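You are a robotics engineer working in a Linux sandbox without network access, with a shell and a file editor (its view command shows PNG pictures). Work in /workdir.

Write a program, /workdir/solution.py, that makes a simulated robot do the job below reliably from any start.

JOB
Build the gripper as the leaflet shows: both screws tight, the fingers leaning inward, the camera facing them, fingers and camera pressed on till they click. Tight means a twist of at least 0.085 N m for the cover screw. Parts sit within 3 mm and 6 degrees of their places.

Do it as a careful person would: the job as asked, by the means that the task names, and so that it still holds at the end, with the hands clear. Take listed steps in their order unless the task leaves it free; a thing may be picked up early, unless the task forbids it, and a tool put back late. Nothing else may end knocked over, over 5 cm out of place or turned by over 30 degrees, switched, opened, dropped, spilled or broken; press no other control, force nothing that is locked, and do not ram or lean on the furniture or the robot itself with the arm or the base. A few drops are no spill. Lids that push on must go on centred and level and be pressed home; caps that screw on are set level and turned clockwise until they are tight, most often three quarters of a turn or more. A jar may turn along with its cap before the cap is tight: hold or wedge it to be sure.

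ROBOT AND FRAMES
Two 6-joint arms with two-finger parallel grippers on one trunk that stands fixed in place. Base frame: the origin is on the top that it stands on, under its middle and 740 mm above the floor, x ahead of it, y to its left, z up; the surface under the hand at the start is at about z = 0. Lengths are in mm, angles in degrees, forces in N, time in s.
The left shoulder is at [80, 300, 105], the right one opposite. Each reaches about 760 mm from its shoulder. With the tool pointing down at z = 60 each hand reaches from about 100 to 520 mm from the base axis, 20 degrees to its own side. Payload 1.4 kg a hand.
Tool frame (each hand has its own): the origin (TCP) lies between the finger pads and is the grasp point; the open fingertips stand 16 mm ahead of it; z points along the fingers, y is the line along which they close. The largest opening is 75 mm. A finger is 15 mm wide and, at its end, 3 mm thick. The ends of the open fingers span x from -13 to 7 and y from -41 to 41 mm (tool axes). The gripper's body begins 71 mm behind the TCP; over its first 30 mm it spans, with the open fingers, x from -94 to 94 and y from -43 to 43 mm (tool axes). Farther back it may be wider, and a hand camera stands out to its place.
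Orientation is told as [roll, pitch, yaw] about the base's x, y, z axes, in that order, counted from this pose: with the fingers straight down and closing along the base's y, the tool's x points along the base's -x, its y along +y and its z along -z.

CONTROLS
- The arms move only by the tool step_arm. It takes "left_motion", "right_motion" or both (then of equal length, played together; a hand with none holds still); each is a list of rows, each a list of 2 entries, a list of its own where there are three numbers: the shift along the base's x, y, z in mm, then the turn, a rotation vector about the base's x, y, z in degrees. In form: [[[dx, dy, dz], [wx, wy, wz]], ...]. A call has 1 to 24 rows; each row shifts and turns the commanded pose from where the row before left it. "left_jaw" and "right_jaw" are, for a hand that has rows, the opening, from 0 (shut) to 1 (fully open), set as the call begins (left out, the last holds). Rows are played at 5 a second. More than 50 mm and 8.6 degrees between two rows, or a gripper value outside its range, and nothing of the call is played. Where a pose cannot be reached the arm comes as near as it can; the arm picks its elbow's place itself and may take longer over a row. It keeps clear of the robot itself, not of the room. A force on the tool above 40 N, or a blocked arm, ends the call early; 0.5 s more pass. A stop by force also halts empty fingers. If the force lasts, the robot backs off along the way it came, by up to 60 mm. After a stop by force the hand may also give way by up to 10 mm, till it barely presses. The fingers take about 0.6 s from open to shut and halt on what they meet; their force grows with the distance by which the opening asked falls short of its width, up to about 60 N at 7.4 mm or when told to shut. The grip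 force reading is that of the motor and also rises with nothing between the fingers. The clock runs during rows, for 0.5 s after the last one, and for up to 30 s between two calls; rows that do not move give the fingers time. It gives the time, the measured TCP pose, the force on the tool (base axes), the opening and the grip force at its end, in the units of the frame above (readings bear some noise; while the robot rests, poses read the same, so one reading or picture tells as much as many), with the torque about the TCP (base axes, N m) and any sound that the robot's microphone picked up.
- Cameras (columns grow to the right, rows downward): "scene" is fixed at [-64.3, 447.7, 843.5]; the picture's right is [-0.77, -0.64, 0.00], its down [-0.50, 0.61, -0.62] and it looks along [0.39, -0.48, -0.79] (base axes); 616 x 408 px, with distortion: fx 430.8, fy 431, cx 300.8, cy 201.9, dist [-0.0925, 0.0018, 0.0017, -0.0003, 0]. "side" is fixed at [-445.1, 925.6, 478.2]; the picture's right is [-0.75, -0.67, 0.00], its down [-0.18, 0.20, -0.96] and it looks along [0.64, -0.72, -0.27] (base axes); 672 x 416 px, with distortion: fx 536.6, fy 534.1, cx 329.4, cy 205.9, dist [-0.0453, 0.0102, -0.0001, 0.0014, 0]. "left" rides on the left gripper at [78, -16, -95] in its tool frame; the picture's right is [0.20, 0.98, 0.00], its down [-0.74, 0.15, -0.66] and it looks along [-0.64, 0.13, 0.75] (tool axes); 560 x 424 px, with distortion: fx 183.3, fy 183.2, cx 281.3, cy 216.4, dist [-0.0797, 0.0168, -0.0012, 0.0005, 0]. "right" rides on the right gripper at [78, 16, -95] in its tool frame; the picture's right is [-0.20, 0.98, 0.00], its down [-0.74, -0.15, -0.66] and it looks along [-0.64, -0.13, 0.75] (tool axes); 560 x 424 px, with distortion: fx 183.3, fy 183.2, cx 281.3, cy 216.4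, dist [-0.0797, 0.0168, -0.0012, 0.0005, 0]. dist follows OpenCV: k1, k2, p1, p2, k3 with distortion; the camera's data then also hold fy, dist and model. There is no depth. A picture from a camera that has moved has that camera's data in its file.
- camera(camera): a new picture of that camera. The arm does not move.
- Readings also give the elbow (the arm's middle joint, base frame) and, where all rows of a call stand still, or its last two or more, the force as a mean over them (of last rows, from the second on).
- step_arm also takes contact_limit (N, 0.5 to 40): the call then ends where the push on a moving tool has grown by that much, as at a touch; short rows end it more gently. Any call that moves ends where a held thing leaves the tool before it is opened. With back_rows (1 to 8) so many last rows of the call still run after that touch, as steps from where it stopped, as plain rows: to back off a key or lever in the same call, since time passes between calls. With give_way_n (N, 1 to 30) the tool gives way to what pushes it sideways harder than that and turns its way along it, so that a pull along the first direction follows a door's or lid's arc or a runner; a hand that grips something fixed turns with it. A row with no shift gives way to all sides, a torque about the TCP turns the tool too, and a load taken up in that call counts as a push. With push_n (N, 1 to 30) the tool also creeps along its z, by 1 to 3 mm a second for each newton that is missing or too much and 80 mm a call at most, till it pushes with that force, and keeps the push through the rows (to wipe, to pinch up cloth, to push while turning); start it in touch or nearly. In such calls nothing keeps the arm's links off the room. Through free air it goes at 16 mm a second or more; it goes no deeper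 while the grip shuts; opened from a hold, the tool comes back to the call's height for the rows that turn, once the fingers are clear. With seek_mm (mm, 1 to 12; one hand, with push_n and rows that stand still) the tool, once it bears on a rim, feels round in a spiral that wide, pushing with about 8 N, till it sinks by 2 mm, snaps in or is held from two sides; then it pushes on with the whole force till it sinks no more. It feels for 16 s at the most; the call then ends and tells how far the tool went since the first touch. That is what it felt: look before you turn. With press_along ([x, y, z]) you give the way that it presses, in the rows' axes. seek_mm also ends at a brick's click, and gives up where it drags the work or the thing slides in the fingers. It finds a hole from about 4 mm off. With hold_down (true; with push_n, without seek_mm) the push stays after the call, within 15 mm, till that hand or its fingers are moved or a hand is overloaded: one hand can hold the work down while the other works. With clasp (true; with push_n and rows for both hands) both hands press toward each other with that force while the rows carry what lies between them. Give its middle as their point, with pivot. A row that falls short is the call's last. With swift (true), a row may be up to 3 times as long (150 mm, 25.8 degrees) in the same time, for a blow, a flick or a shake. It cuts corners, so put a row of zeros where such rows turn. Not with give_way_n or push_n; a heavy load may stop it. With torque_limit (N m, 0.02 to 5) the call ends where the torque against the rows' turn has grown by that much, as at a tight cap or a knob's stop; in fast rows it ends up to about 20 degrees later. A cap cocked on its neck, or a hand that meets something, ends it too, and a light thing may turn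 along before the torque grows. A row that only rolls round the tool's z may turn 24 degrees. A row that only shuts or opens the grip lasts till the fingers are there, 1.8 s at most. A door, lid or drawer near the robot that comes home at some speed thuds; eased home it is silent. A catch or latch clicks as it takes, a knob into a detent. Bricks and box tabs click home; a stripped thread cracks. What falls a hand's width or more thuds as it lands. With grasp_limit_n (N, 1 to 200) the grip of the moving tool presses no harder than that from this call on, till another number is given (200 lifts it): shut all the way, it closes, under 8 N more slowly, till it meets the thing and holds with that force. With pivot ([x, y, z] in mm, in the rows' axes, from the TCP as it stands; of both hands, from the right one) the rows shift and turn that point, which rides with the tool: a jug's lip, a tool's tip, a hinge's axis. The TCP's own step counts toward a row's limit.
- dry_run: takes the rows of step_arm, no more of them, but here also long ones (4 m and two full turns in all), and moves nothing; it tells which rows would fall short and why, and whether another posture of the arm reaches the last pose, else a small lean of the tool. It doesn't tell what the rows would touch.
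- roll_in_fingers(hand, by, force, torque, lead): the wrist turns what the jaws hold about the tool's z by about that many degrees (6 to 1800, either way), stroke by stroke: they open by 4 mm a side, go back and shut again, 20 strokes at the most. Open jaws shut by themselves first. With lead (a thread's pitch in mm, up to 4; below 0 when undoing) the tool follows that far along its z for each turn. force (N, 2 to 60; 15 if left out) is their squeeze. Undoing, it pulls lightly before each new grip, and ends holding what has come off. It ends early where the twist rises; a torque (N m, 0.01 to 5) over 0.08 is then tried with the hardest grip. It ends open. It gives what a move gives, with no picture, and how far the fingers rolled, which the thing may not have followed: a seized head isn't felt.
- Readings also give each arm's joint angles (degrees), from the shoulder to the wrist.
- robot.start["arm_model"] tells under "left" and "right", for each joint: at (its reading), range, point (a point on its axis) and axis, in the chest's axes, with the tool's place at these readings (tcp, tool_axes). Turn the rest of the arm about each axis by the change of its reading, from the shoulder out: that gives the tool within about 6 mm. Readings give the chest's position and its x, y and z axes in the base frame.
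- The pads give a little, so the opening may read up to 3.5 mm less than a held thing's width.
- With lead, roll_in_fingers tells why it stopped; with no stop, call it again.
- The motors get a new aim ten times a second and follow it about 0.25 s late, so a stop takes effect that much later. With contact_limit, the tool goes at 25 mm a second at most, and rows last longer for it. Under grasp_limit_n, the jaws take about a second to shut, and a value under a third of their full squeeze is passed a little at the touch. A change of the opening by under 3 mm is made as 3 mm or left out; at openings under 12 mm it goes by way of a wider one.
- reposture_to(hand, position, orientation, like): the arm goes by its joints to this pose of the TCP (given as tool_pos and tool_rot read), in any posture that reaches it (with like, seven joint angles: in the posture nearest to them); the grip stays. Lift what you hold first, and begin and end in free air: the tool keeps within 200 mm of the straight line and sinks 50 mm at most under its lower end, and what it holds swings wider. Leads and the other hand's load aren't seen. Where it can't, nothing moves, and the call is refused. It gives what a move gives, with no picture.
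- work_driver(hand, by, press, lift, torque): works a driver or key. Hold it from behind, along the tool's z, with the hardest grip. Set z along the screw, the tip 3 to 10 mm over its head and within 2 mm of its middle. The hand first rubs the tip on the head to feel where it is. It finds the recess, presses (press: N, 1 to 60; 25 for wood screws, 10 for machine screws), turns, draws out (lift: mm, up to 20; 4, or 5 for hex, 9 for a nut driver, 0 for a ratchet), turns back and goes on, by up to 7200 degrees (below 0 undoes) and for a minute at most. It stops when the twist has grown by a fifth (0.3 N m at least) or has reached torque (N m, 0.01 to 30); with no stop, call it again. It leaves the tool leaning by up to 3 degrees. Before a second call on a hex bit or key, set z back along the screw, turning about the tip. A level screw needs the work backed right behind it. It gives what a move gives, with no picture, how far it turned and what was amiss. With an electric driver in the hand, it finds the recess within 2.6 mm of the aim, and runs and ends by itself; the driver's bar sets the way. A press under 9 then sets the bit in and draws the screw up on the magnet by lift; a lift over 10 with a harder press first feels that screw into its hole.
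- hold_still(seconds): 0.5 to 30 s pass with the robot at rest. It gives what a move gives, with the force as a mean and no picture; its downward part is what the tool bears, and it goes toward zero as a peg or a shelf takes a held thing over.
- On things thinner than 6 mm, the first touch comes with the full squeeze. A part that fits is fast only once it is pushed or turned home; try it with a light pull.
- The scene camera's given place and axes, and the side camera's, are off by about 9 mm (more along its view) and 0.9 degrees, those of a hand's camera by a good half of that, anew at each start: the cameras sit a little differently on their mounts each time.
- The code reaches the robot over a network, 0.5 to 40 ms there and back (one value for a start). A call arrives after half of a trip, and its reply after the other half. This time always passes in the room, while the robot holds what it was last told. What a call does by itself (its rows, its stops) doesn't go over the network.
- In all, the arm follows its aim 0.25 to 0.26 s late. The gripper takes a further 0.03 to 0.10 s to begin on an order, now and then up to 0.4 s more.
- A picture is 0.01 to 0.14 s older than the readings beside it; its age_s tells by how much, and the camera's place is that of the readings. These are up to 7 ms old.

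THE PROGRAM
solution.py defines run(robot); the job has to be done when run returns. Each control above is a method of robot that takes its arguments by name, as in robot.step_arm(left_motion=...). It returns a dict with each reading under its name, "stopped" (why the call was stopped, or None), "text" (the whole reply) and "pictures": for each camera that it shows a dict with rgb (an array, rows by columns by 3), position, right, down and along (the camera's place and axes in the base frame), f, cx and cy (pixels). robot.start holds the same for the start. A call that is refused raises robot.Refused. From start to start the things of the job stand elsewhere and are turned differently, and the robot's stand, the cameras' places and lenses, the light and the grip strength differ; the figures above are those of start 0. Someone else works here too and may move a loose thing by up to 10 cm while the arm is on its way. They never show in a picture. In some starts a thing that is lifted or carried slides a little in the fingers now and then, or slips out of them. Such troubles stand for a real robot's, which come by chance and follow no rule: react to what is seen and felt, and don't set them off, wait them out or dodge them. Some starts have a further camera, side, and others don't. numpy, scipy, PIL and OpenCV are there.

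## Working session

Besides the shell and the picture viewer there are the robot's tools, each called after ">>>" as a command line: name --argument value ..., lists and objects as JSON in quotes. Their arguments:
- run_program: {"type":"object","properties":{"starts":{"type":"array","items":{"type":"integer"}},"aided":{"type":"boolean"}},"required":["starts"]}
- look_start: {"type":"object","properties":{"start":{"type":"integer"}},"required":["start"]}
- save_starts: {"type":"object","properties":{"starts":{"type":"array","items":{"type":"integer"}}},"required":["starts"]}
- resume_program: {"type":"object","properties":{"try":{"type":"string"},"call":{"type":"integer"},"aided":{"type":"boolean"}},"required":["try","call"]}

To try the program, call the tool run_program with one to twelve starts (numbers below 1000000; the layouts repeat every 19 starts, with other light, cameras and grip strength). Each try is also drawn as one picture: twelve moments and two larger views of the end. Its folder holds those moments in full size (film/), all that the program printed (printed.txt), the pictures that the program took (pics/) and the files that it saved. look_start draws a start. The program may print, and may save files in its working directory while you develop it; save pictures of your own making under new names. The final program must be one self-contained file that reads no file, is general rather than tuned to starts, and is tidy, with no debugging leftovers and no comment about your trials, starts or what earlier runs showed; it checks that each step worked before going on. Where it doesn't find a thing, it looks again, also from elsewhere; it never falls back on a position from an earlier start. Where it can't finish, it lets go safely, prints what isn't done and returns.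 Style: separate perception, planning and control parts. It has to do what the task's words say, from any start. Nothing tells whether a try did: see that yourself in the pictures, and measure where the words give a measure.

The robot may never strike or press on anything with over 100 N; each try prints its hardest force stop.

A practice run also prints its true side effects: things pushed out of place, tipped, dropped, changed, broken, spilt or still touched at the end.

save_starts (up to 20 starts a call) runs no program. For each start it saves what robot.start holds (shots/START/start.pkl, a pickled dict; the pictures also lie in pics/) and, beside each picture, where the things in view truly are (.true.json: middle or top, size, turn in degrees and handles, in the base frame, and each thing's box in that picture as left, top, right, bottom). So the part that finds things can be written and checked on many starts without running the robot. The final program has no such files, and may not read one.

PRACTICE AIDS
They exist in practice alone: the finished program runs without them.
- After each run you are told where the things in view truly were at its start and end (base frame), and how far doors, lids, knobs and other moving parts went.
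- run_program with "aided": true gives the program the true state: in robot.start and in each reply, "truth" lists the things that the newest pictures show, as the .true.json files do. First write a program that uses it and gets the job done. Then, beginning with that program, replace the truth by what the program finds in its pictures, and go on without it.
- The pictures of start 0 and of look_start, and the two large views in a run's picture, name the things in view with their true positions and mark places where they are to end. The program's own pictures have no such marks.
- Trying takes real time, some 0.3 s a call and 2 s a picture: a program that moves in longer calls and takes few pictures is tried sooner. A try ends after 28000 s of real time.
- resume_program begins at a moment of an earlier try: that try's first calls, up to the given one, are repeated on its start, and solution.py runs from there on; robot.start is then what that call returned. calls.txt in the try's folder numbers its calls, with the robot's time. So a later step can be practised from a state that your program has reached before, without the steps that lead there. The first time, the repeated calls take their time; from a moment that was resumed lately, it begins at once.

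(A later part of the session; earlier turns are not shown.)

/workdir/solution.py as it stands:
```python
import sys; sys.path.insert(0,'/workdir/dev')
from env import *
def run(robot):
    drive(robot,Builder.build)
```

```bash
cd /workdir; cut -c1-200 runs/040_start3/log.txt | grep 'twists\|turned\|tight\|==\|SLID\|!' | head -50; cat build.py; python -c "import pyflakes" ; python -c "import pylint"; cat dev/env.py; cat dev/harness.py
```

```text
== survey: call 48, t=88.4 real 119 cpu 4 wait {'step_arm': 82.3, 'camera': 32.5}
== stock: call 48, t=88.4 real 155 cpu 27 wait {'step_arm': 82.3, 'camera': 32.5}
== motor: call 72, t=139.9 real 225 cpu 28 wait {'step_arm': 141.0, 'camera': 42.0}
== pinion: call 114, t=206.8 real 321 cpu 33 wait {'step_arm': 218.0, 'camera': 56.6}
== firstslide: call 143, t=243.9 real 377 cpu 34 wait {'step_arm': 264.3, 'camera': 64.6}
== secondslide: call 169, t=275.4 real 430 cpu 35 wait {'step_arm': 309.4, 'camera': 72.1}
== cover: call 207, t=323.4 real 505 cpu 37 wait {'step_arm': 374.7, 'camera': 80.0}
SLID 1.02 1.19 [2.24 -0.06 -1.87 -0.10 -0.99 -0.14]
SLID 0.96 1.15 [0.06 0.24 -4.74 3.17 14.87 -1.55]
SLID 0.88 1.09 [1.99 -0.07 -0.08 -0.70 -10.80 0.35]
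SLID 0.93 1.17 [-0.27 -0.13 -2.43 0.88 12.45 -0.86]
SLID 0.97 1.17 [3.42 -0.06 -0.81 -0.39 -13.25 0.91]
  ! 356 {'stopped': 'stopped in row 10 (left hand): the torque grew by the amount asked; the commanded pose is now the measured one', 'stopped in row 10 (left hand)': 'the torque grew by the amount as
twists 13 (0.18,0.26,0.19,0.27)
  ! 368 {'stopped': 'stopped in row 3 (left hand): the torque grew by the amount asked; the commanded pose is now the measured one', 'stopped in row 3 (left hand)': 'the torque grew by the amount aske
twists 6 (0.21,0.26,0.28,0.31)
turned left 24 2212.50 (0.24,0.28) ()
tight (0.94,0.85) 0.35 T[-0.3 -0.3 0.1 y0 t0/0]
== firstscrew: call 376, t=618.7 real 1055 cpu 47 wait {'step_arm': 899.9, 'camera': 95.4}
  ! 499 {'stopped': 'stopped in row 19 (left hand): the torque grew by the amount asked; the commanded pose is now the measured one', 'stopped in row 19 (left hand)': 'the torque grew by the amount as
twists 22 (0.26,0.25,0.24,0.25)
  ! 514 {'stopped': 'stopped in row 4 (left hand): the torque grew by the amount asked; the commanded pose is now the measured one', 'stopped in row 4 (left hand)': 'the torque grew by the amount aske
twists 7 (0.27,0.29,0.24,0.29)
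turned left 24 2257.50 (0.25,0.27) ()
tight (0.94,0.83) 0.33 T[-0.3 -0.0 0.1 y0 t0/0]
== secondscrew: call 522, t=886.6 real 1483 cpu 52 wait {'step_arm': 1313.8, 'camera': 104.3}
  ! 569 {'heard': 'snap'}
== firstfinger: call 573, t=948.0 real 1599 cpu 54 wait {'step_arm': 1419.5, 'camera': 113.5}
  ! 604 {'heard': 'snap'}
== secondfinger: call 608, t=994.0 real 1684 cpu 56 wait {'step_arm': 1495.1, 'camera': 121.3}
== firstfingertip: call 639, t=1044.1 real 1786 cpu 57 wait {'step_arm': 1588.5, 'camera': 128.7}
== secondfingertip: call 672, t=1093.8 real 1880 cpu 59 wait {'step_arm': 1674.4, 'camera': 135.4}
== camerapost: call 737, t=1177.6 real 2007 cpu 62 wait {'step_arm': 1784.4, 'camera': 149.4}
  ! 787 {'heard': 'snap'}
== camera: call 791, t=1256.9 real 2126 cpu 64 wait {'step_arm': 1888.9, 'camera': 162.0}
"concatenate src into one file without the development statements"
import glob,re,sys,ast
text=''.join(open(f).read() for f in sorted(glob.glob('/workdir/src/*.py')))
out=[]
for line in text.split('\n'):
    s=line.strip()
    if s.startswith(('log(','snap(','checkpoint(','self.debug')) or s.endswith('# dev'): continue
    out.append(line)
text='\n'.join(out)
ast.parse(text)
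open(sys.argv[1] if len(sys.argv)>1 else '/workdir/solution.py','w').write(text)
print(len(out),'lines; longest',max(map(len,out)))
import glob as _g
for _f in sorted(_g.glob('/workdir/src/*.py'))+['/workdir/dev/harness.py']: exec(compile(open(_f).read(),_f,'exec'))
TRUE_NAME={'motor':'gripper motor','pinion':'drive pinion','toothed slide':'toothed slide','finger':'gripper finger','fingertip':'fingertip','screw':'cover screw','camera':'wrist camera','cover':'slotted cover','camera post':'camera post','tool holder':'tool holder','key':'t-handle hex key'}
def true_pose(kind,t):
    return upright(*t['centre'][:2],t['foot_top_z'][0],t['yaw'])@shift(-kind.shape.middle*[1,1,0])
def all_truth(D):
    T={}
    for L in [D['start'].get('truth')]+[e.get('truth') for e in D['log']]:
        for t in L or []: T[(t['name'],tuple(t['centre']))]=t
    return list(T.values())
"dev harness: exec'd after the src files"
import pickle,time,os,json,sys
np.set_printoptions(suppress=True,linewidth=170,precision=2)
T0=time.time()
class Spy:
    "counts calls, keeps truth"
    def __init__(s,robot,n=0): s._r=robot; s.wait={}; s.n=n; s.start=robot.start; s.Refused=robot.Refused; s.truth=None; s.all=[(0,robot.start.get('truth') or [])] if robot.start else []
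    def __getattr__(s,k):
        f=getattr(s._r,k)
        def g(**a):
            t0=time.time(); r=f(**a); s.n+=1; s.wait[k]=round(s.wait.get(k,0)+time.time()-t0,1)
            odd={k:v for k,v in r.items() if v and not k.startswith(('left_','right_','left joints','right joints','chest','text','truth','time_s','pictures','taken'))}
            if odd: print('  !',s.n,odd)
            if r.get('truth'):
                s.truth=r['truth']; s.all.append((s.n,r['truth']))
            return r
        return g
def _shared():
    S={k:v for k,v in globals().items() if isinstance(v,(Kind,type)) and k[0].isalpha() and getattr(v,'__module__',None)==Kind.__module__}
    return S
class _P(pickle.Pickler):
    def persistent_id(s,o):
        if isinstance(o,Spy): return 'robot'
        if isinstance(o,(Kind,type)):
            for k,v in s.sh.items():
                if v is o: return k
    def reducer_override(s,o):
        if isinstance(o,Picture):
            d=dict(o.__dict__); d['rgb']=d['rgb'].astype(np.uint8); d['_maps']={}
            return object.__new__,(Picture,),d
        return NotImplemented
class _U(pickle.Unpickler):
    def persistent_load(s,k): return s.robot if k=='robot' else globals()[k]
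def _set(self,d): self.__dict__.update(d); self.rgb=self.rgb.astype(np.float32)
Picture.__setstate__=_set
def save(o,name):
    with open(name,'wb') as f: p=_P(f); p.sh=_shared(); p.dump(o)
def load(name,robot=None):
    with open(name,'rb') as f: u=_U(f); u.robot=robot; return u.load()
def checkpoint(b,name):
    n=b.rig.robot.n; b.truths=b.rig.robot.all if name in('survey','stock') else None; save((n,b),f'ck_{name}.pkl'); print(f'== {name}: call {n}, t={b.rig.reading["time_s"]} real {time.time()-T0:.0f} cpu {time.process_time():.0f} wait {b.rig.robot.wait}')
def resume(robot,path):
    spy=Spy(robot); spy.n,b=load(path,spy)
    b.__dict__.setdefault('lost',[]); b.__dict__.setdefault('misleading',[]); b.planner.__dict__.setdefault('attempts',[])
    if not isinstance(b.lost,list): b.lost=[b.lost]
    if b.seats:
        old={s.name:s.thing for s in b.seats}; b.seats=leaflet(b.scene.all(HOUSING)[0])
        for s in b.seats: s.thing=old.get(s.name)
    return b
def overlay(b,picture,things,centre=None,half=45,size=450,draw=True):
    "zoomed crop with believed outlines"
    B=b.belief; B.aim(picture)
    c=apply(B.seen(things[0],picture)[0],things[0].kind.shape.middle) if centre is None else apply(picture.view,centre)
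    uv=picture.project(c); r=half*picture.focal[0]/c[2]; k=size/(2*r)
    M=np.array([[k,0,size/2-k*uv[0]],[0,k,size/2-k*uv[1]]])
    im=cv2.warpAffine((255*(picture.rgb/255)**.7).astype(np.uint8),M,(size,size),flags=cv2.INTER_CUBIC)
    for i,t in enumerate(things if draw else []):
        o=Outline(picture,t.kind.shape,B.seen(t,picture)[0],b.scene.occluders(picture,t))
        for p in o.pixel@M[:,:2].T+M[:,2]: cv2.circle(im,tuple(np.round(p*8).astype(int)),6,[(255,0,0),(0,255,0),(255,255,0),(255,0,255)][i%4],-1,cv2.LINE_AA,3)
    return im
def sheet(ims,cols,out='/tmp/a.png'):
    h=max(i.shape[0] for i in ims); w=max(i.shape[1] for i in ims); W=np.zeros((-(-len(ims)//cols)*h,cols*w,3),np.uint8)
    for k,i in enumerate(ims): W[k//cols*h:k//cols*h+i.shape[0],k%cols*w:k%cols*w+i.shape[1]]=i
    cv2.imwrite(out,W[...,::-1])
def sd(b,thing,other):
    p,s=b.belief.relative(thing,other,b.rig.postures); return np.sqrt(np.diag(s@b.belief.cov@s.T))
def _f(x):
    if isinstance(x,Grip): return f"G({yaw_of(x.base):.0f},w{x.width},lip{x.lip:.0f})"
    if isinstance(x,(float,np.floating)): return f'{x:.2f}'
    if isinstance(x,np.ndarray): return '['+' '.join(_f(v) for v in x)+']'
    if isinstance(x,(list,tuple)): return '('+','.join(_f(v) for v in x)+')'
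    return str(x)
def log(*a): print(*map(_f,a),flush=True)
SNAPS=[]
def snap(b,things,half=None):
    SNAPS.append(overlay(b,b.picture,things,half=half or things[0].kind.shape.radius+15,size=330))
    k=(len(SNAPS)-1)//12; sheet(SNAPS[12*k:],4,f'ov{k}.png')
def truly(b,kind):
    H=upright(*b.scene.all(HOUSING)[0].pose[:2,3],0,yaw_of(b.scene.all(HOUSING)[0].pose))
    log('truth',[(as_step(inv(H)@true_pose(kind,t))[[0,1,2,5]],{k:v for k,v in t.items() if k not in('name','centre','yaw','size','foot_top_z','box')}) for t in b.rig.robot.truth or [] if t['name']==TRUE_NAME[kind.name]])

def truth_of(b,thing):
    "true minus believed middle (base axes), yaw, tilt true/believed"
    P=b.belief.located(thing,b.rig.postures)[0]; c=apply(P,thing.kind.shape.middle)
    T=[t for t in b.rig.robot.truth or [] if t['name']==TRUE_NAME[thing.kind.name]]
    if not T: return 'T-'
    t=min(T,key=lambda t:norm(np.array(t['centre'])-c)); d=np.array(t['centre'])-c
    dy=wrap(t['yaw']-yaw_of(P),thing.kind.period) if thing.kind.period else 0
    return f"T[{d[0]:.1f} {d[1]:.1f} {d[2]:.1f} y{dy:.0f} t{t['tilt']}/{angle_between(P[:3,2],EZ):.0f}]"
def drive(robot,job,ck=None):
    "run job(b) with the log in a file; print only the gist"
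    import contextlib,traceback
    with open('log.txt','w',buffering=1) as f, contextlib.redirect_stdout(f):
        b=resume(robot,ck) if ck else Builder(Spy(robot))
        try: job(b); print('* FINISHED')
        except Exception as e:
            print('*',repr(e)); traceback.print_exc(file=f)
            try: checkpoint(b,'end')
            except Exception: pass
        b.withdraw()
    L=open('log.txt').read().split('\n'); names=tuple(s.name+':' for s in b.seats)
    print('\n'.join([l[:150] for l in L if l.startswith(names+('*',))][:30])); print([l for l in L if l.startswith('==')][-1:])
def pic_from(b,path,start,opening=20):
    "rebuild a Picture from a try's pics folder"
    d=json.load(open(path[:-4]+'.json')); d['rgb']=cv2.imread(path)[...,::-1].copy(); hand='left' if 'left' in os.path.basename(path) else 'right'
    mount=inv(read_pose(start,hand))@camera_pose(start['pictures'][hand]); q=b.belief.chains[hand].solve(camera_pose(d)@inv(mount))[0][0]
    P=Picture(d,hand,{**dict.fromkeys(HANDS,PARKED),hand:q},dict.fromkeys(HANDS,opening)); b.belief.aim(P); return PTraceback (most recent call last):
  File "<string>", line 1, in <module>
    import pyflakes
ModuleNotFoundError: No module named 'pyflakes'
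Traceback (most recent call last):
  File "<string>", line 1, in <module>
    import pylint
ModuleNotFoundError: No module named 'pylint'
```

```bash
cd /workdir; cat src/a_geometry.py src/b_shape.py src/c_parts.py
```

```text
"""Builds the gripper of the leaflet with two soft arms and their hand cameras.

Parts of the program: geometry, shapes, perception, planning, control, the job.
Lengths are in mm and angles in degrees unless a name says otherwise.
"""
import copy
import itertools
from dataclasses import dataclass
from functools import cached_property, partial

import cv2
import numpy as np
from scipy import ndimage
from scipy.spatial import ConvexHull
from scipy.spatial.transform import Rotation

# ----------------------------------------------------------------------------
# Geometry
# ----------------------------------------------------------------------------

EX, EY, EZ = np.eye(3)
TOOL_DOWN = np.diag([-1.0, 1.0, -1.0])
norm = np.linalg.norm


def rot(vector):
    """Rotation matrix of a rotation vector."""
    return cv2.Rodrigues(np.radians(np.asarray(vector, float)))[0]


def rotvec(matrix):
    return Rotation.from_matrix(matrix).as_rotvec(degrees=True)


def frame(rotation=None, place=None):
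    pose = np.eye(4)
    if rotation is not None:
        pose[:3, :3] = rotation
    if place is not None:
        pose[:3, 3] = place
    return pose


def upright(x, y, z, yaw=0.0):
    return frame(rot([0, 0, yaw]), [x, y, z])


def shift(vector):
    return frame(None, vector)


def inv(pose):
    return frame(pose[:3, :3].T, -pose[:3, :3].T @ pose[:3, 3])


def apply(pose, points):
    return np.asarray(points, float) @ pose[:3, :3].T + pose[:3, 3]


def nudge(step):
    """The small motion given by a shift and a rotation vector."""
    return frame(rot(step[3:]), step[:3])


def as_step(pose):
    return np.r_[pose[:3, 3], rotvec(pose[:3, :3])]


def turned_about(point, vector):
    matrix = rot(vector)
    return frame(matrix, point - matrix @ point)


def skew(v):
    return np.array([[0, -v[2], v[1]], [v[2], 0, -v[0]], [-v[1], v[0], 0]])


def adjoint(pose):
    """Carries a small motion from the axes of pose into those of its parent."""
    matrix = np.zeros((6, 6))
    matrix[:3, :3] = matrix[3:, 3:] = pose[:3, :3]
    matrix[:3, 3:] = np.radians(skew(pose[:3, 3]) @ pose[:3, :3])
    return matrix


def unit(v):
    v = np.asarray(v, float)
    return v / (norm(v, axis=-1, keepdims=True) + 1e-12)


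def orthonormal(matrix):
    u, _, v = np.linalg.svd(matrix)
    return u @ v


def wrap(angle, period=360.0):
    return (angle + period / 2) % period - period / 2


def yaw_of(pose):
    return np.degrees(np.arctan2(pose[1, 0], pose[0, 0]))


def angle_between(a, b):
    return np.degrees(np.arccos(np.clip((unit(a) * unit(b)).sum(-1), -1, 1)))


def levelling(up):
    """The shortest turn that makes a direction point upward."""
    axis = np.cross(up, EZ)
    return rot((unit(axis) if norm(axis) > 1e-6 else EX) * angle_between(up, EZ))


def directions(count):
    """So many directions, spread evenly."""
    z, turn = 1 - (2 * np.arange(count) + 1) / count, np.arange(count) * np.pi * (3 - np.sqrt(5))
    return np.c_[np.sqrt(1 - z * z) * np.cos(turn), np.sqrt(1 - z * z) * np.sin(turn), z]


# ----------------------------------------------------------------------------
# Shapes
# ----------------------------------------------------------------------------

def ring(outline, z):
    outline = np.asarray(outline, float)
    return np.c_[outline, np.full(len(outline), z)]


def oblong(length, width, radius=0.0, at=(0, 0)):
    """Anticlockwise outline of a rectangle with round corners."""
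    points = []
    for k, (sx, sy) in enumerate([(1, 1), (-1, 1), (-1, -1), (1, -1)]):
        for a in np.radians(90 * k + (np.linspace(0, 90, 4) if radius else np.zeros(1))):
            points.append([sx * (length / 2 - radius) + radius * np.cos(a),
                           sy * (width / 2 - radius) + radius * np.sin(a)])
    return np.array(points) + at


def disc(diameter, at=(0, 0), sides=16):
    a = np.arange(sides) * 2 * np.pi / sides
    return diameter / 2 / np.cos(np.pi / sides) ** 0.5 * np.c_[np.cos(a), np.sin(a)] + at


class Shape:
    """A solid made of lofts and holes, kept as signed triangles and as edges."""

    def __init__(self):
        self._triangles, self._edges = [], []

    @classmethod
    def joined(cls, posed):
        """One shape made of several that are only shifted."""
        whole = cls()
        for shape, pose in posed:
            by = pose[:3, 3]
            whole._triangles += [(a + by, b + by, c + by, *rest) for a, b, c, *rest in shape._triangles]
            whole._edges += [(a + by, b + by, *rest) for a, b, *rest in shape._edges]
        return whole

    def prism(self, outline, bottom, top, **options):
        return self.loft([ring(outline, bottom), ring(outline, top)], **options)

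    def socket(self, length, width, depth, paint):
        """Adds a pocket that opens downward, around the origin."""
        return self.prism(oblong(length, width), -depth, 0, kind="pocket", paint=paint, mute=(0,), pose=frame(rot([180, 0, 0])))

    def loft(self, rings, kind="solid", paint=0, soft=(), mute=(), pose=None):
        """Adds a body through the rings, from the lowest up.

        kind is solid, boss (stands on another body), pocket, bore, or cover (only hides).
        The creases of the soft rings are blunt; mute rings give no edges at all.
        """
        rings = np.array(rings, float)
        up = EZ
        if pose is not None:
            rings, up = apply(pose, rings), pose[:3, 2]
        ahead = np.roll(rings, -1, axis=1)
        sides = unit(np.cross(ahead[1:] - rings[:-1], rings[1:] - ahead[:-1]))
        hollow = kind in ("pocket", "bore")
        if hollow:
            sides = -sides
        under = up if kind in ("boss", "pocket") else -up
        count = rings.shape[1]
        for k, i in itertools.product(range(len(rings) - 1), range(count)):
            self._triangles.append((rings[k, i], ahead[k, i], ahead[k + 1, i], sides[k, i], 1))
            self._triangles.append((rings[k, i], ahead[k + 1, i], rings[k + 1, i], sides[k, i], 1))
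        caps = [(rings[-1], up, -1 if hollow else 1)]
        if kind != "boss":
            caps.append((rings[0], under, -1 if kind == "bore" else 1))
        for points, normal, sign in caps:
            for b, c in zip(points[1:-1], points[2:]):
                winding = np.sign(np.cross(b - points[0], c - points[0]) @ up)
                self._triangles.append((points[0], b, c, normal, sign * winding))
        if kind == "cover":
            return self
        faces = [np.tile(under, (count, 1)), *sides, np.tile(up, (count, 1))]
        for k, i in itertools.product(range(len(rings)), range(count)):
            if k not in mute:
                self._edges.append((rings[k, i], ahead[k, i], faces[k][i], faces[k + 1][i], k in soft, paint))
            if k + 1 < len(rings):
                self._edges.append((rings[k, i], rings[k + 1, i], sides[k, i - 1], sides[k, i], False, paint))
        return self

    def finish(self, spacing=1.5):
        a, b, c, self.normal, self.sign = map(np.array, zip(*self._triangles))
        self.corners = np.stack([a, b, c], 1)
        self.low, self.high = self.corners.min((0, 1)), self.corners.max((0, 1))
        hull = ConvexHull(self.corners.reshape(-1, 3))
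        self.hull, self.facets = hull.points[hull.vertices], np.unique(hull.equations[:, :3].round(5), axis=0)
        self.middle = (self.low + self.high) / 2
        self.radius = norm(self.high - self.low) / 2
        self.start, self.end, first, second, soft, paint = map(np.array, zip(*self._edges))
        length = norm(self.end - self.start, axis=1)
        counts = np.maximum(1, np.round(length / spacing)).astype(int)
        self.edge = np.repeat(np.arange(len(counts)), counts)
        self.along = np.concatenate([(np.arange(n) + 0.5) / n for n in counts])
        k = self.edge
        self.point = self.start[k] + (self.end - self.start)[k] * self.along[:, None]
        self.tangent = unit(self.end - self.start)[k]
        self.length = (length / counts)[k]
        self.first, self.second, self.soft, self.paint = first[k], second[k], soft[k], paint[k]
        self.crease = (self.first * self.second).sum(1) < np.cos(np.radians(35))
        return self

    def hides(self, eye, points, spare=0.0):
        """Which of the points lie behind this body as seen from eye, or within spare of being so."""
        rays = points - eye
        distance = norm(rays, axis=1)
        near = norm(np.cross(rays, self.middle - eye), axis=1) < (self.radius + spare) * distance
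        hidden = np.zeros(len(points), bool)
        if not near.any():
            return hidden
        corners = self.corners - eye
        height = (corners[:, 0] * self.normal).sum(1)
        front = height < -1e-6
        corners = corners[front]
        walls = np.cross(corners, np.roll(corners, -1, axis=1))
        walls *= np.sign((walls[:, 0] * corners[:, 2]).sum(1))[:, None, None]
        rays = (rays * (1 - 0.4 / distance)[:, None])[near]
        if spare:
            aside = spare * unit(np.cross(rays, [0.3, 0.5, 0.8]))
            above = np.cross(unit(rays), aside)
            rays = np.vstack([rays + aside, rays - aside, rays + above, rays - above])
        rays = rays.astype(np.float32)
        inside = rays @ (self.normal[front] / height[front, None]).T.astype(np.float32) > 1
        for k in range(3):
            inside &= rays @ walls[:, k].T.astype(np.float32) > 0
        behind = inside.astype(np.float32) @ self.sign[front].astype(np.float32) > 0.5
        hidden[near] = behind.reshape(-1, near.sum()).any(0)
        return hidden


# ----------------------------------------------------------------------------
# The parts, and where the leaflet puts them
# ----------------------------------------------------------------------------

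WOOD, DARK, PALE, BLUE, TEAL, GOLD, ORANGE, RED, BLACK = range(9)
TRAY, RIM, LID = 52.05, 62.55, 66.5
FORWARD = frame(rot([90, 0, 0]))


def chamfered(length, width, bottom, top, chamfer, at=(0, 0), radius=0.0):
    outline = oblong(length, width, radius, at)
    return [ring(outline, bottom), ring(outline, top - chamfer),
            ring(oblong(length - 2 * chamfer, width - 2 * chamfer, 0.6 * radius, at), top)]


def eared_outline():
    body, ear = oblong(124, 63, 4), oblong(22, 80, 5.7)
    return np.vstack([body[:4], [[11, 31.5]], ear[:8], [[-11, 31.5]], body[4:12],
                      [[-11, -31.5]], ear[8:], [[11, -31.5]], body[12:]])


def housing_shape():
    shape = Shape().prism(oblong(159.1, 121.2, at=(0, 9.05)), 0, 8, paint=PALE, mute=(0,))
    for x, y in itertools.product((70, -70), (60.05, -41.95)):
        shape.prism(disc(8.5, (x, y), 12), 8, 12, kind="boss", paint=DARK, soft=(1,))
    shape.prism(eared_outline(), 20.1, RIM, paint=PALE)
    shape.prism(oblong(111, 47.8), TRAY, RIM, kind="pocket", paint=PALE, soft=(0,))
    shape.prism(oblong(40.55, 24.6), 25, TRAY, kind="pocket", paint=PALE, mute=(0,))
    for k in (1, -1):
        shape.prism(disc(6.3, (0, 32 * k), 12), RIM - 10, RIM, kind="pocket", paint=PALE, mute=(0,))
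        shape.prism(disc(4.1, (50 * k, 27.5 * k), 8), RIM, RIM + 3.3, kind="boss", paint=PALE, soft=(0, 1))
    shape.prism(oblong(22.15, 18.25, at=(0, 53)), 20.1, TRAY, paint=PALE)
    shape.prism(oblong(14.3, 8.35, at=(0, 53)), 30, TRAY, kind="pocket", paint=PALE, mute=(0,))
    return shape.finish(2.5)


def motor_shape():
    shape = Shape().prism(oblong(40, 24.2, 1.5), 0, 27, paint=DARK)
    shape.prism(disc(14.2), 27, 28.2, kind="boss", paint=PALE, soft=(0,))
    shape.loft(chamfered(6.1, 6.1, 28.2, 38, 1.25), kind="boss", paint=PALE, soft=(1,))
    return shape.finish(1.2)


def pinion_shape():
    tooth = np.array([[9.55, -1.42], [12, -1.46], [14, -0.55], [14, 0.55], [12, 1.46], [9.55, 1.42]])
    outline = np.vstack([tooth @ rot([0, 0, 30 * k])[:2, :2].T for k in range(12)])
    return Shape().prism(outline, 0, 8.9, paint=GOLD).prism(oblong(6.4, 6.4), 0, 8.9, kind="bore", paint=GOLD).finish(1)


def rack_shape():
    """Its origin lies under the peg."""
    outline = [[-54, -23.5], [8, -23.5], [8, 8.05], [-8, 8.05], [-8, -14.45]]
    for x in -14 - 2 * np.pi * np.arange(7):
        outline += [[x + 2.3, -14.45], [x + 0.67, -10.03], [x - 0.67, -10.03], [max(x - 2.3, -54), -14.45]]
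    shape = Shape().prism(outline, 0, 9.9, paint=BLUE)
    return shape.loft(chamfered(10, 12, 9.9, 28, 1.5), kind="boss", paint=BLUE, soft=(1,)).finish(1.2)


def cover_shape():
    shape = Shape().prism(eared_outline(), 0, 3.9, paint=PALE)
    for k in (1, -1):
        for outline in (disc(6.7, (0, 32 * k), 12), disc(4.7, (50 * k, 27.5 * k), 10), oblong(30.9, 13, at=(36 * k, 0))):
            shape.prism(outline, 0, 3.9, kind="bore", paint=PALE)
    knob = [ring(disc(d, sides=24), z) for d, z in ((21.9, 3.9), (21.9, 14.6), (20, 16))]
    return shape.loft(knob, kind="boss", paint=PALE, soft=(0, 1, 2)).finish(2)


def screw_shape():
    """A little slimmer than it is, as blur makes a black thing look."""
    shape = Shape().loft([ring(disc(d), z) for d, z in ((4.3, 0.2), (5.2, 0.8), (5.2, 12))], paint=BLACK, soft=(0, 1, 2))
    shape.loft([ring(disc(d), z) for d, z in ((9.5, 12), (9.5, 17.3), (8.6, 17.8))], paint=BLACK, soft=(1, 2))
    return shape.prism(disc(5.2), 15, 17.8, kind="pocket", paint=BLACK, mute=(0,), soft=(1,)).finish(0.8)


def finger_shape():
    """Its origin lies under its socket, and it leans toward -x."""
    foot = oblong(20, 22.1)
    shape = Shape().loft([ring(foot, 0), ring(foot, 18.1), ring(oblong(10, 16, at=(-19, 0)), 46.5)], paint=DARK)
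    return shape.prism(oblong(6, 10, at=(-19, 0)), 46.5, 60, kind="boss", paint=DARK).socket(10.3, 12.3, 12.5, DARK).finish(1.2)


def tip_shape():
    return Shape().loft(chamfered(14, 18, 0, 23, 2, radius=2), paint=ORANGE, soft=(1, 2)).socket(6.3, 10.3, 14, ORANGE).finish(1)


def post_shape():
    return Shape().loft([ring(oblong(11.6, 5.6), 0), *chamfered(14, 8, 1.2, 85, 1.2)], paint=PALE, soft=(1, 2)).finish(1.5)


def camera_shape():
    """Its lens looks along -y."""
    shape = Shape().loft(chamfered(42, 24, 0, 34, 1.5, radius=3), paint=TEAL, soft=(1, 2)).socket(14.3, 8.3, 10, TEAL)
    return shape.prism(disc(17.6, (0, 20.2)), 12, 20, kind="boss", paint=DARK, soft=(1,), pose=FORWARD).finish(1.2)


def holder_shape():
    return Shape().prism(oblong(170, 60), 0, 26, paint=PALE).finish(3)


def box(length, width, bottom, top, at=(0, 0)):
    return np.array([[at[0] - length / 2, at[1] - width / 2, bottom], [at[0] + length / 2, at[1] + width / 2, top]])


@dataclass(eq=False)
class Kind:
    """A sort of thing. It looks the same when turned by period, and also upside down if it flips.

    How such a thing lies is told by its "up": the direction in its own axes that points upward.
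    """
    name: str
    shape: Shape
    colour: int
    period: float
    boxes: list
    count: int = 1
    flips: bool = False

    @cached_property
    def likenesses(self):
        """The motions after which it looks and fits the same."""
        turns = np.array([upright(0, 0, 0, turn) for turn in np.arange(0, 360, self.period or 15)])
        return np.vstack([turns, turns @ turned_about(self.shape.middle, [180, 0, 0])]) if self.flips else turns

    def alignment(self, pose, other):
        """The likeness that turns a pose most nearly as the other is turned."""
        return self.likenesses[((pose @ self.likenesses) * other)[:, :3, :3].sum((1, 2)).argmax()]

    def unlike(self, pose, other):
        """The angle between two of its poses, as far as it shows."""
        return norm(rotvec((inv(other) @ pose @ self.alignment(pose, other))[:3, :3]))

    def apart(self, ups, up):
        """The angles between some ways to lie and another, as far as they show."""
        return angle_between(np.expand_dims(ups, -2), self.likenesses[:, :3, :3] @ up).min(-1)

    def lying(self, up):
        """Its pose on a level surface, with its middle over the origin."""
        axes = levelling(up)
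        return frame(axes, [*-(axes @ self.shape.middle)[:2], -(self.shape.hull @ axes[2]).min()])

    @cached_property
    def centre(self):
        """Its centre of gravity."""
        return np.average(np.mean(self.boxes, 1), 0, [np.prod(high - low) for low, high in self.boxes])

    def toppled(self, ups):
        """How it comes to rest on a level surface, let go in each of these ways."""
        levers = self.centre - self.shape.hull
        for step in np.geomspace(0.06, 0.004, 500):
            lever = levers[(ups @ levers.T).argmax(1)]
            ups = unit(ups - step * unit(lever - ups * (lever * ups).sum(1, keepdims=True)))
        return -self.shape.facets[(ups @ self.shape.facets.T).argmin(1)]

    @cached_property
    def rests(self):
        """The ways in which it is likely to lie, the upright one first."""
        ends, counts = np.unique(self.toppled(directions(1000)), axis=0, return_counts=True)
        rests = [EZ]
        for up in ends[np.argsort(-counts)]:
            if counts[self.apart(ends, up) < 12].sum() > 15 and self.apart(rests, up).min() > 12:
                rests.append(up)
        return rests


HOUSING = Kind("housing", housing_shape(), PALE, 360,
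               [box(159, 121, 0, 8, (0, 9)), box(22, 18, 20, TRAY, (0, 53)), box(124, 63, 8, TRAY)]
               + [box(124, 7.6, TRAY, RIM, (0, 27.7 * k)) for k in (1, -1)]
               + [box(6.5, 63, TRAY, RIM, (58.75 * k, 0)) for k in (1, -1)]
               + [box(22, 9, 20, RIM, (0, 35.5 * k)) for k in (1, -1)]
               + [box(4, 4, RIM, RIM + 3.3, (50 * k, 27.5 * k)) for k in (1, -1)]
               + [box(8.5, 8.5, 8, 12, at) for at in itertools.product((70, -70), (60, -42))])
HOLDER = Kind("tool holder", holder_shape(), PALE, 180, [box(170, 60, 0, 26)])
MOTOR = Kind("motor", motor_shape(), DARK, 180, [box(40, 24, 0, 27), box(6, 6, 27, 38)])
PINION = Kind("pinion", pinion_shape(), GOLD, 90, [box(28, 14, 0, 9), box(14, 28, 0, 9), box(23, 23, 0, 9)], flips=True)
RACK = Kind("toothed slide", rack_shape(), BLUE, 360,
            [box(62, 13.5, 0, 10, (-23, -16.75)), box(16, 31.5, 0, 10, (0, -7.75)), box(10, 12, 10, 28)], 2)
COVER = Kind("cover", cover_shape(), PALE, 180, [box(124, 63, 0, 4), box(22, 80, 0, 4), box(20, 20, 4, 16)])
SCREW = Kind("screw", screw_shape(), BLACK, 0, [box(5, 5, 0, 12), box(9, 9, 12, 18)], 2)
FINGER = Kind("finger", finger_shape(), DARK, 360,
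              [box(20, 22, 0, 20), box(23, 21.5, 20, 29, (-4, 0)), box(20, 20, 29, 38, (-10.5, 0)),
               box(17, 18, 38, 46.5, (-16, 0)), box(6, 10, 46.5, 60, (-19, 0))], 2)
TIP = Kind("fingertip", tip_shape(), ORANGE, 180, [box(14, 18, 0, 23)], 2)
POST = Kind("camera post", post_shape(), PALE, 180, [box(14, 8, 0, 85)], flips=True)
CAMERA = Kind("camera", camera_shape(), TEAL, 360, [box(42, 24, 0, 34), box(17, 8, 11.5, 29, (0, -16))])


KEY = Kind("key", Shape().prism(oblong(16, 56), 92, 106, paint=RED).finish(2), RED, 180, [box(20, 60, 88, 108), box(8, 8, 22, 88)])


JAW_PROFILE = np.array([[15.5, -4.3, 0, 2.75], [0.5, -17.9, 0, 5.3], [-11.3, -28.9, 0.8, 7.5],
                        [-31.5, -47.5, 2.1, 15.8], [-50.5, -67.6, 3.5, 24], [-64, -94, 3.5, 25], [-74, -94, 3.5, 25]])
JAW_FRONT = 6.6


def jaw_shape(side):
    """The robot's own finger on that side of the tool, the jaws being shut."""
    rings = [ring((np.array([[JAW_FRONT, inner], [JAW_FRONT, outer], [rear, outer], [rear, inner]]) * [1, side])[::side], z)
             for z, rear, inner, outer in JAW_PROFILE[::-1]]
    return Shape().loft(rings[2:], paint=DARK, mute=(0, 1, 2, 3)).loft(rings[:3], kind="cover").finish(1.5)


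JAWS = {side: jaw_shape(side) for side in (1, -1)}
PALM = Shape().prism(oblong(102, 90, at=(-44, 0)), -100, -56).prism(disc(64, (-44, 0), 8), -200, -100).finish(50)
```

```bash
cd /workdir; cat src/d_arm.py src/j_control.py
```

```text
# ----------------------------------------------------------------------------
# Planning: the arms, what they may touch, and their paths
# ----------------------------------------------------------------------------

JOINTS = [0, 1, 3, 4, 5, 6]


def tool_axes(yaw, pitch=0.0, roll=0.0):
    """The tool's axes when it heads along yaw, its fingers swung forward by pitch."""
    return rot([0, 0, yaw]) @ rot([0, -pitch, 0]) @ rot([roll, 0, 0]) @ TOOL_DOWN


class Chain:
    """Forward and inverse kinematics of one arm, for many postures at once."""

    def __init__(self, model, chest):
        self.at = np.array(model["at"])[JOINTS]
        self.low, self.high = np.array(model["range"])[JOINTS].T
        self.low[2] = max(self.low[2], 20.0)
        self.point = apply(chest, np.array(model["point"])[JOINTS])
        self.axis = unit(np.array(model["axis"])[JOINTS]) @ chest[:3, :3].T
        self.tool = chest @ frame(orthonormal(np.array(model["tool_axes"]).T), model["tcp"])
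        self.cross = np.array([skew(a) for a in self.axis])
        self.foot = self.point[0] * [1, 1, 0]

    def corrected(self, footing, error):
        """The same arm on another footing, its joints being off their readings by error."""
        twin = copy.copy(self)
        twin.at, twin.tool = self.at - error, footing @ self.tool
        twin.point, twin.axis = apply(footing, self.point), self.axis @ footing[:3, :3].T
        twin.cross = np.array([skew(a) for a in twin.axis])
        return twin

    def links(self, q):
        """Tool poses, and the points and axes of the joints."""
        turn = np.radians(np.atleast_2d(q) - self.at)[..., None, None]
        moves = np.zeros(turn.shape[:2] + (4, 4))
        moves[..., :3, :3] = np.eye(3) + np.sin(turn) * self.cross + (1 - np.cos(turn)) * (self.cross @ self.cross)
        moves[..., :3, 3] = self.point - (moves[..., :3, :3] @ self.point[..., None])[..., 0]
        moves[..., 3, 3] = 1
        for k in range(1, 6):
            moves[:, k] = moves[:, k - 1] @ moves[:, k]
        points = (moves[..., :3, :3] @ self.point[..., None])[..., 0] + moves[..., :3, 3]
        return moves[:, 5] @ self.tool, points, (moves[..., :3, :3] @ self.axis[..., None])[..., 0]

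    def pose(self, q):
        return self.links(q)[0][0]

    def rates(self, q, point):
        """For each joint, the shift of a point on the tool and the tool's turn, per degree."""
        _, (points,), (axes,) = self.links(q)
        return np.c_[np.radians(np.cross(axes, point - points)), axes]

    def guess(self, poses):
        reach = poses[:, :3, 3] - 130 * poses[:, :3, 2] - 44 * poses[:, :3, 0] - self.foot
        bearing = np.degrees(np.arctan2(reach[:, 1], reach[:, 0]))
        heading = np.degrees(np.arctan2(-poses[:, 0, 1], poses[:, 1, 1]))
        q = np.tile([0.0, 15, 90, 55, 90, 0], (len(poses), 1))
        q[:, 0] = bearing * self.axis[0, 2]
        q[:, 5] = wrap(heading - bearing) * self.axis[5, 2]
        return q

    def solve(self, poses, start=None):
        """Joint angles for the poses, and by how many degrees they keep off their limits."""
        poses = np.asarray(poses).reshape(-1, 4, 4)
        q = self.guess(poses) if start is None else np.array(np.broadcast_to(start, (len(poses), 6)))
        todo = np.arange(len(poses))
        for _ in range(25):
            tool, points, axes = self.links(q[todo])
            turn = np.cross(tool[:, :3, :3], poses[todo, :3, :3], axis=1).sum(2) / 2
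            error = np.c_[poses[todo, :3, 3] - tool[:, :3, 3], 200 * turn]
            far = np.abs(error).max(1) > 0.01
            todo = todo[far]
            if not len(todo):
                break
            rows = np.concatenate([np.cross(axes, tool[:, None, :3, 3] - points), 200 * axes], 2)[far]
            step = np.linalg.solve(rows @ rows.transpose(0, 2, 1) + 20 * np.eye(6), rows @ error[far, :, None])
            step = np.degrees(step[..., 0])
            q[todo] += step * np.minimum(1, 25 / np.abs(step).max(1, keepdims=True))
            q[todo] = np.clip(q[todo], self.low - 8, self.high + 8)
        room = np.minimum(q - self.low, self.high - q).min(1)
        room[todo] = -99
        return q, room


def line_of_balls(a, b, radius, gap):
    count = int(norm(np.subtract(b, a)) / gap) + 2
    return np.c_[np.linspace(a, b, count), np.full(count, radius)]


def jaw_balls():
    """Balls that fill the finger on the tool's +y side when the jaws are shut."""
    balls = []
    for z in (14, 11, 7, 2, -4, -12, -21, -32, -44, -58):
        rear, inner, outer = (np.interp(-z, -JAW_PROFILE[:, 0], column) for column in JAW_PROFILE.T[1:])
        r, y = (outer - inner) / 2, (outer + inner) / 2
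        balls.append(line_of_balls([JAW_FRONT - 0.85 * r, y, z], [rear + r, y, z], r, max(4.5, 1.7 * r)))
    return np.vstack(balls + [[[-86, 13, -66, 13], [-3, 13, -64, 12]]])


JAW_BALLS = jaw_balls()


def hand_balls(opening, lens):
    """Balls that fill the hand; those far from the fingertips are grown by a margin."""
    jaw = JAW_BALLS + [0, opening / 2, 0, 0]
    lens = lens + [8, 0, -9]
    balls = np.vstack([line_of_balls([x, -36, -85], [x, 36, -85], 17, 30) for x in (-12, -45, -78)]
                      + [line_of_balls([-44, 0, -115], [-44, 0, -175], 31, 35), [[-78, 0, -115, 24], [*lens, 20]],
                         line_of_balls(lens, [-15, 0, -122], 8, 16), jaw, jaw * [1, -1, 1, 1]])
    balls[:, 3] += 0.05 * np.maximum(norm(balls[:, [0, 2]] - [0, 15], axis=1) - 12, 0)
    return balls


def part_balls(kind, pose):
    """Balls that fill a held part."""
    balls = []
    for low, high in kind.boxes:
        counts = np.ceil((high - low) / np.clip((high - low).min(), 8, 14)).astype(int)
        cell = (high - low) / counts
        centres = low + cell * (np.array(list(np.ndindex(*counts))) + 0.5)
        balls.append(np.c_[apply(pose, centres), np.full(len(centres), 0.42 * norm(cell))])
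    return np.vstack(balls)


def carried(poses, balls):
    """The balls as each of the poses places them."""
    centres = balls[:, :3] @ poses[:, :3, :3].transpose(0, 2, 1) + poses[:, None, :3, 3]
    return np.concatenate([centres, np.broadcast_to(balls[:, 3:], centres.shape[:2] + (1,))], 2)


class Boxes:
    """Obstacles as boxes, each given by a pose and two opposite corners."""

    def __init__(self, boxes):
        self.into = np.array([inv(pose @ shift(np.add(low, high) / 2)) for pose, low, high in boxes], np.float32)
        self.half = np.array([np.subtract(high, low) / 2 for _, low, high in boxes], np.float32)

    def gap(self, balls):
        """Distance of each ball from the nearest box."""
        centres = balls[..., :3].reshape(-1, 3).astype(np.float32)
        local = (centres @ self.into[:, :3, :3].reshape(-1, 3).T).reshape(len(centres), -1, 3) + self.into[:, :3, 3]
        beyond = np.abs(local) - self.half
        outside = np.maximum(beyond, 0)
        distance = np.sqrt(np.einsum("nbk,nbk->nb", outside, outside)) + np.minimum(beyond.max(2), 0)
        return distance.min(1).reshape(balls.shape[:-1]) - balls[..., 3]


def gap_to_segment(balls, a, b):
    """Distance of balls (postures by balls) from one segment for each posture."""
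    span, offset = (b - a)[:, None], balls[..., :3] - a[:, None]
    t = np.clip((offset * span).sum(2) / (span * span).sum(2), 0, 1)
    return norm(offset - t[..., None] * span, axis=2) - balls[..., 3]


# ----------------------------------------------------------------------------
# Control
# ----------------------------------------------------------------------------

FULL_OPENING = 75.0
STILL = [[0.0, 0.0, 0.0], [0.0, 0.0, 0.0]]


class Trouble(Exception):
    """A step did not work out."""


class Hopeless(Exception):
    """Trying again would be of no use."""


class Rig:
    """The robot's newest readings, and its cameras."""

    def __init__(self, robot, belief):
        self.robot, self.belief = robot, belief
        self.postures, self.openings = {}, {}
        self.note(robot.start)

    def note(self, reading):
        self.reading = reading
        for hand in HANDS:
            self.postures[hand] = self.belief.posture(reading, hand)
            self.openings[hand] = reading[hand + "_opening"]

    def picture(self, hand, reply=None):
        reply = reply or self.robot.camera(camera=hand)
        picture = Picture(reply["pictures"][hand], hand, dict(self.postures), dict(self.openings))
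        self.belief.moved(hand, picture.postures[hand])
        self.belief.aim(picture)
        return picture


class Arm:
    """Moves one arm by its joints, and makes up for their softness and friction."""
    STIFFNESS = np.radians([80, 80, 80, 10, 10, 10])
    FRICTION = np.array([0.2, 0.34, 0.32, 0.27, 0.28, 0.22])

    def __init__(self, rig, hand):
        self.rig, self.hand, self.chain = rig, hand, rig.belief.chains[hand]
        self.aim, self.sounds = self.posture, []
        self.sag, self.sag_doubt = np.zeros(6), 0.1
        self.stiff = False

    @property
    def posture(self):
        return self.rig.postures[self.hand]

    @property
    def opening(self):
        return self.rig.openings[self.hand]

    @property
    def true(self):
        return self.rig.belief.arm(self.hand)

    @property
    def pose(self):
        return self.true.pose(self.posture)

    @property
    def force(self):
        reading = self.rig.reading
        return np.array(reading.get(self.hand + "_mean force", reading[self.hand + "_contact_force"]))

    def play(self, aims, rest=0, opening=None, **options):
        """Plays one row for each aim, and some still ones; tells whether a torque limit ended them."""
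        aims = [self.aim, *aims]
        aims = aims[:1] + [aim for a, b in zip(aims, aims[1:]) for aim in np.linspace(a, b, self.rows_for(a, b) + 1)[1:]]
        aims += aims[-1:] * rest
        if opening is not None:
            options[self.hand + "_jaw"] = float(np.clip(opening / FULL_OPENING, 0, 1))
        for first in range(0, len(aims) - 1, 24):
            batch = aims[first:first + 25]
            poses = self.chain.links(batch)[0]
            rows = [[(b[:3, 3] - a[:3, 3]).round(5).tolist(), rotvec(b[:3, :3] @ a[:3, :3].T).round(5).tolist()]
                    for a, b in zip(poses, poses[1:])]
            try:
                reply = self.rig.robot.step_arm(**{self.hand + "_motion": rows}, **options)
            except self.rig.robot.Refused as refusal:
                raise Trouble(f"the {self.hand} arm refused a move: {refusal}") from refusal
            self.rig.note(reply)
            self.sounds += [sound for sound in ("snap", "click") if sound in str(reply.get("heard"))]
            stopped = reply["stopped"] or next((key for key in reply if "out of reach" in key), None)
            if stopped:
                self.aim, self.sag_doubt = self.posture, 0.3
                if "torque" in stopped:
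                    return True
                raise Trouble(f"the {self.hand} arm fell short: {stopped}")
            self.aim = batch[-1]
        return False

    def rows_for(self, start, goal):
        a, b = self.chain.links([start, goal])[0]
        return int(max(norm(b[:3, 3] - a[:3, 3]) / 48, norm(rotvec(b[:3, :3] @ a[:3, :3].T)) / 8.4)) + 1

    def eased(self, start, goal, pace):
        """Aims from start to goal that begin and end gently and go at most pace mm a row."""
        poses = self.chain.links(np.linspace(start, goal, 13))[0]
        length = max(max(norm(b[:3, 3] - a[:3, 3]) / pace, norm(rotvec(b[:3, :3] @ a[:3, :3].T)) / 8)
                     for a, b in zip(poses, poses[1:])) * 12
        if length < 1:
            return [goal] * bool(length > 1e-6)
        count = int(length) + 3
        steps = np.minimum(np.minimum(np.arange(count) + 0.7, count - np.arange(count) - 0.3), 2)
        return list(start + (goal - start) * (np.cumsum(steps) / steps.sum())[:, None])

    def drag(self, lead):
        """How far friction keeps the joints behind an aim that led them by so much."""
        return self.FRICTION * np.tanh(lead / 0.5)

    def learn_sag(self, before):
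        """Notes where the joints hang in free air, after a move from that posture."""
        self.sag_doubt += 0.001 + (0.02 * norm(self.posture - before)) ** 2
        gain = self.sag_doubt / (self.sag_doubt + 0.025)
        self.sag = self.sag + gain * (self.aim - self.posture - self.drag(self.aim - self.sag - before) - self.sag)
        self.sag_doubt *= 1 - gain

    def aim_for(self, posture, start):
        """The aim that brings the joints from start to that posture in free air."""
        lead = posture - start
        for _ in range(4):
            lead = posture - start + self.drag(lead)
        return start + self.sag + lead

    def travel(self, path, opening=None, pace=40):
        stops = [self.posture]
        for posture in path:
            if np.abs(posture - stops[-1]).max() > 1e-3:
                stops.append(posture)
        ends = [self.aim] + [self.aim_for(b, a) for a, b in zip(stops, stops[1:])]
        self.play([aim for a, b in zip(ends, ends[1:]) for aim in self.eased(a, b, pace)], 1, opening)
        self.learn_sag(stops[max(len(stops) - 2, 0)])

    def solve(self, goal):
        (posture,), (room,) = self.true.solve(goal, self.posture)
        if room < 0.3:
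            raise Trouble(f"the {self.hand} arm cannot reach that far")
        return posture

    def toward(self, goal):
        """One move toward a pose in free air."""
        before = self.posture
        aims = self.eased(self.aim, self.aim_for(self.solve(goal), before), 12)
        self.play(aims, int(not aims))
        self.learn_sag(before)

    def miss(self, goal, point):
        """By how much a point of the tool, and the tool's axes, fall short of a goal."""
        pose = self.pose
        return np.r_[apply(goal, point) - apply(pose, point), rotvec(goal[:3, :3] @ pose[:3, :3].T)]

    def settle(self, goal, within=1.0, point=(0, 0, 10), tries=6):
        """Moves toward a pose again and again, until a point of the tool lies close to where it should."""
        for _ in range(tries):
            self.toward(goal)
            miss = self.miss(goal, point)
            if norm(miss[:2]) < within and abs(miss[2]) < max(within, 0.8) and norm(miss[3:]) < 0.6 + 0.3 * within:
                return True
        return False

    def strain(self, force, point, torque=(0, 0, 0)):
        """How far the joints' aims must lead them for the tool to exert a force at a point."""
        rates = self.true.rates(self.posture, point)
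        return (np.degrees(rates[:, :3]) @ force / 1000 + rates[:, 3:] @ torque) / self.STIFFNESS

    def slide(self, poses, rest=1, **options):
        """Leads the tool through poses, one a row, without minding whether it can follow."""
        postures, room = self.true.solve(poses, self.posture)
        if room.min() < 0:
            raise Trouble(f"the {self.hand} arm cannot reach that far")
        lead = self.aim_for(postures[-1], self.posture) - postures[-1]
        return self.play(list(postures + lead), rest, **options)

    def rise(self, height):
        """Goes straight up, gently at first, and no farther than the joints allow."""
        start = self.pose
        poses = np.array([shift([0, 0, height * share]) @ start for share in (0.07, 0.17, 0.33, 0.53, 0.75, 0.92, 1)])
        poses = poses[self.true.solve(poses, self.posture)[1] > 0.5]
        if len(poses):
            self.slide(poses)

    def twist_through(self, tools):
        """Turns what the jaws hold through these poses; tells up to which one, and the torque (N m) that then held against it."""
        stopped = self.slide(tools[1:len(tools) - 4 * self.stiff], 0, torque_limit=0.2)
        reached = int(np.argmax((tools[:, :3, :3] * self.pose[:3, :3]).sum((1, 2))))
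        self.stiff = stopped or self.rig.reading[self.hand + "_moment"][2] > 0.12
        if not self.stiff or reached + 4 >= len(tools):
            return reached, 0.0
        twists = []
        for reached in range(reached + 1, reached + 5):
            self.slide(tools[reached:reached + 1], 0)
            twists.append(self.rig.reading[self.hand + "_moment"][2])
        log("twists", reached, twists)
        return reached, np.mean(twists[1:])

    def push(self, pose, force, point, rest=2, pace=6):
        """Holds the tool at a pose and presses downward at a point of it."""
        aim = self.solve(pose) + self.sag + self.strain(-force * EZ, apply(pose, point))
        self.play(self.eased(self.aim, aim, pace), rest)

    def relax(self):
        """Ends all pushing where the tool stands."""
        self.play(self.eased(self.aim, self.posture + self.sag, 10), 1)

    def jaws(self, opening, rows=2, **options):
        self.play([], rows, opening, **options)
        return self.opening
```

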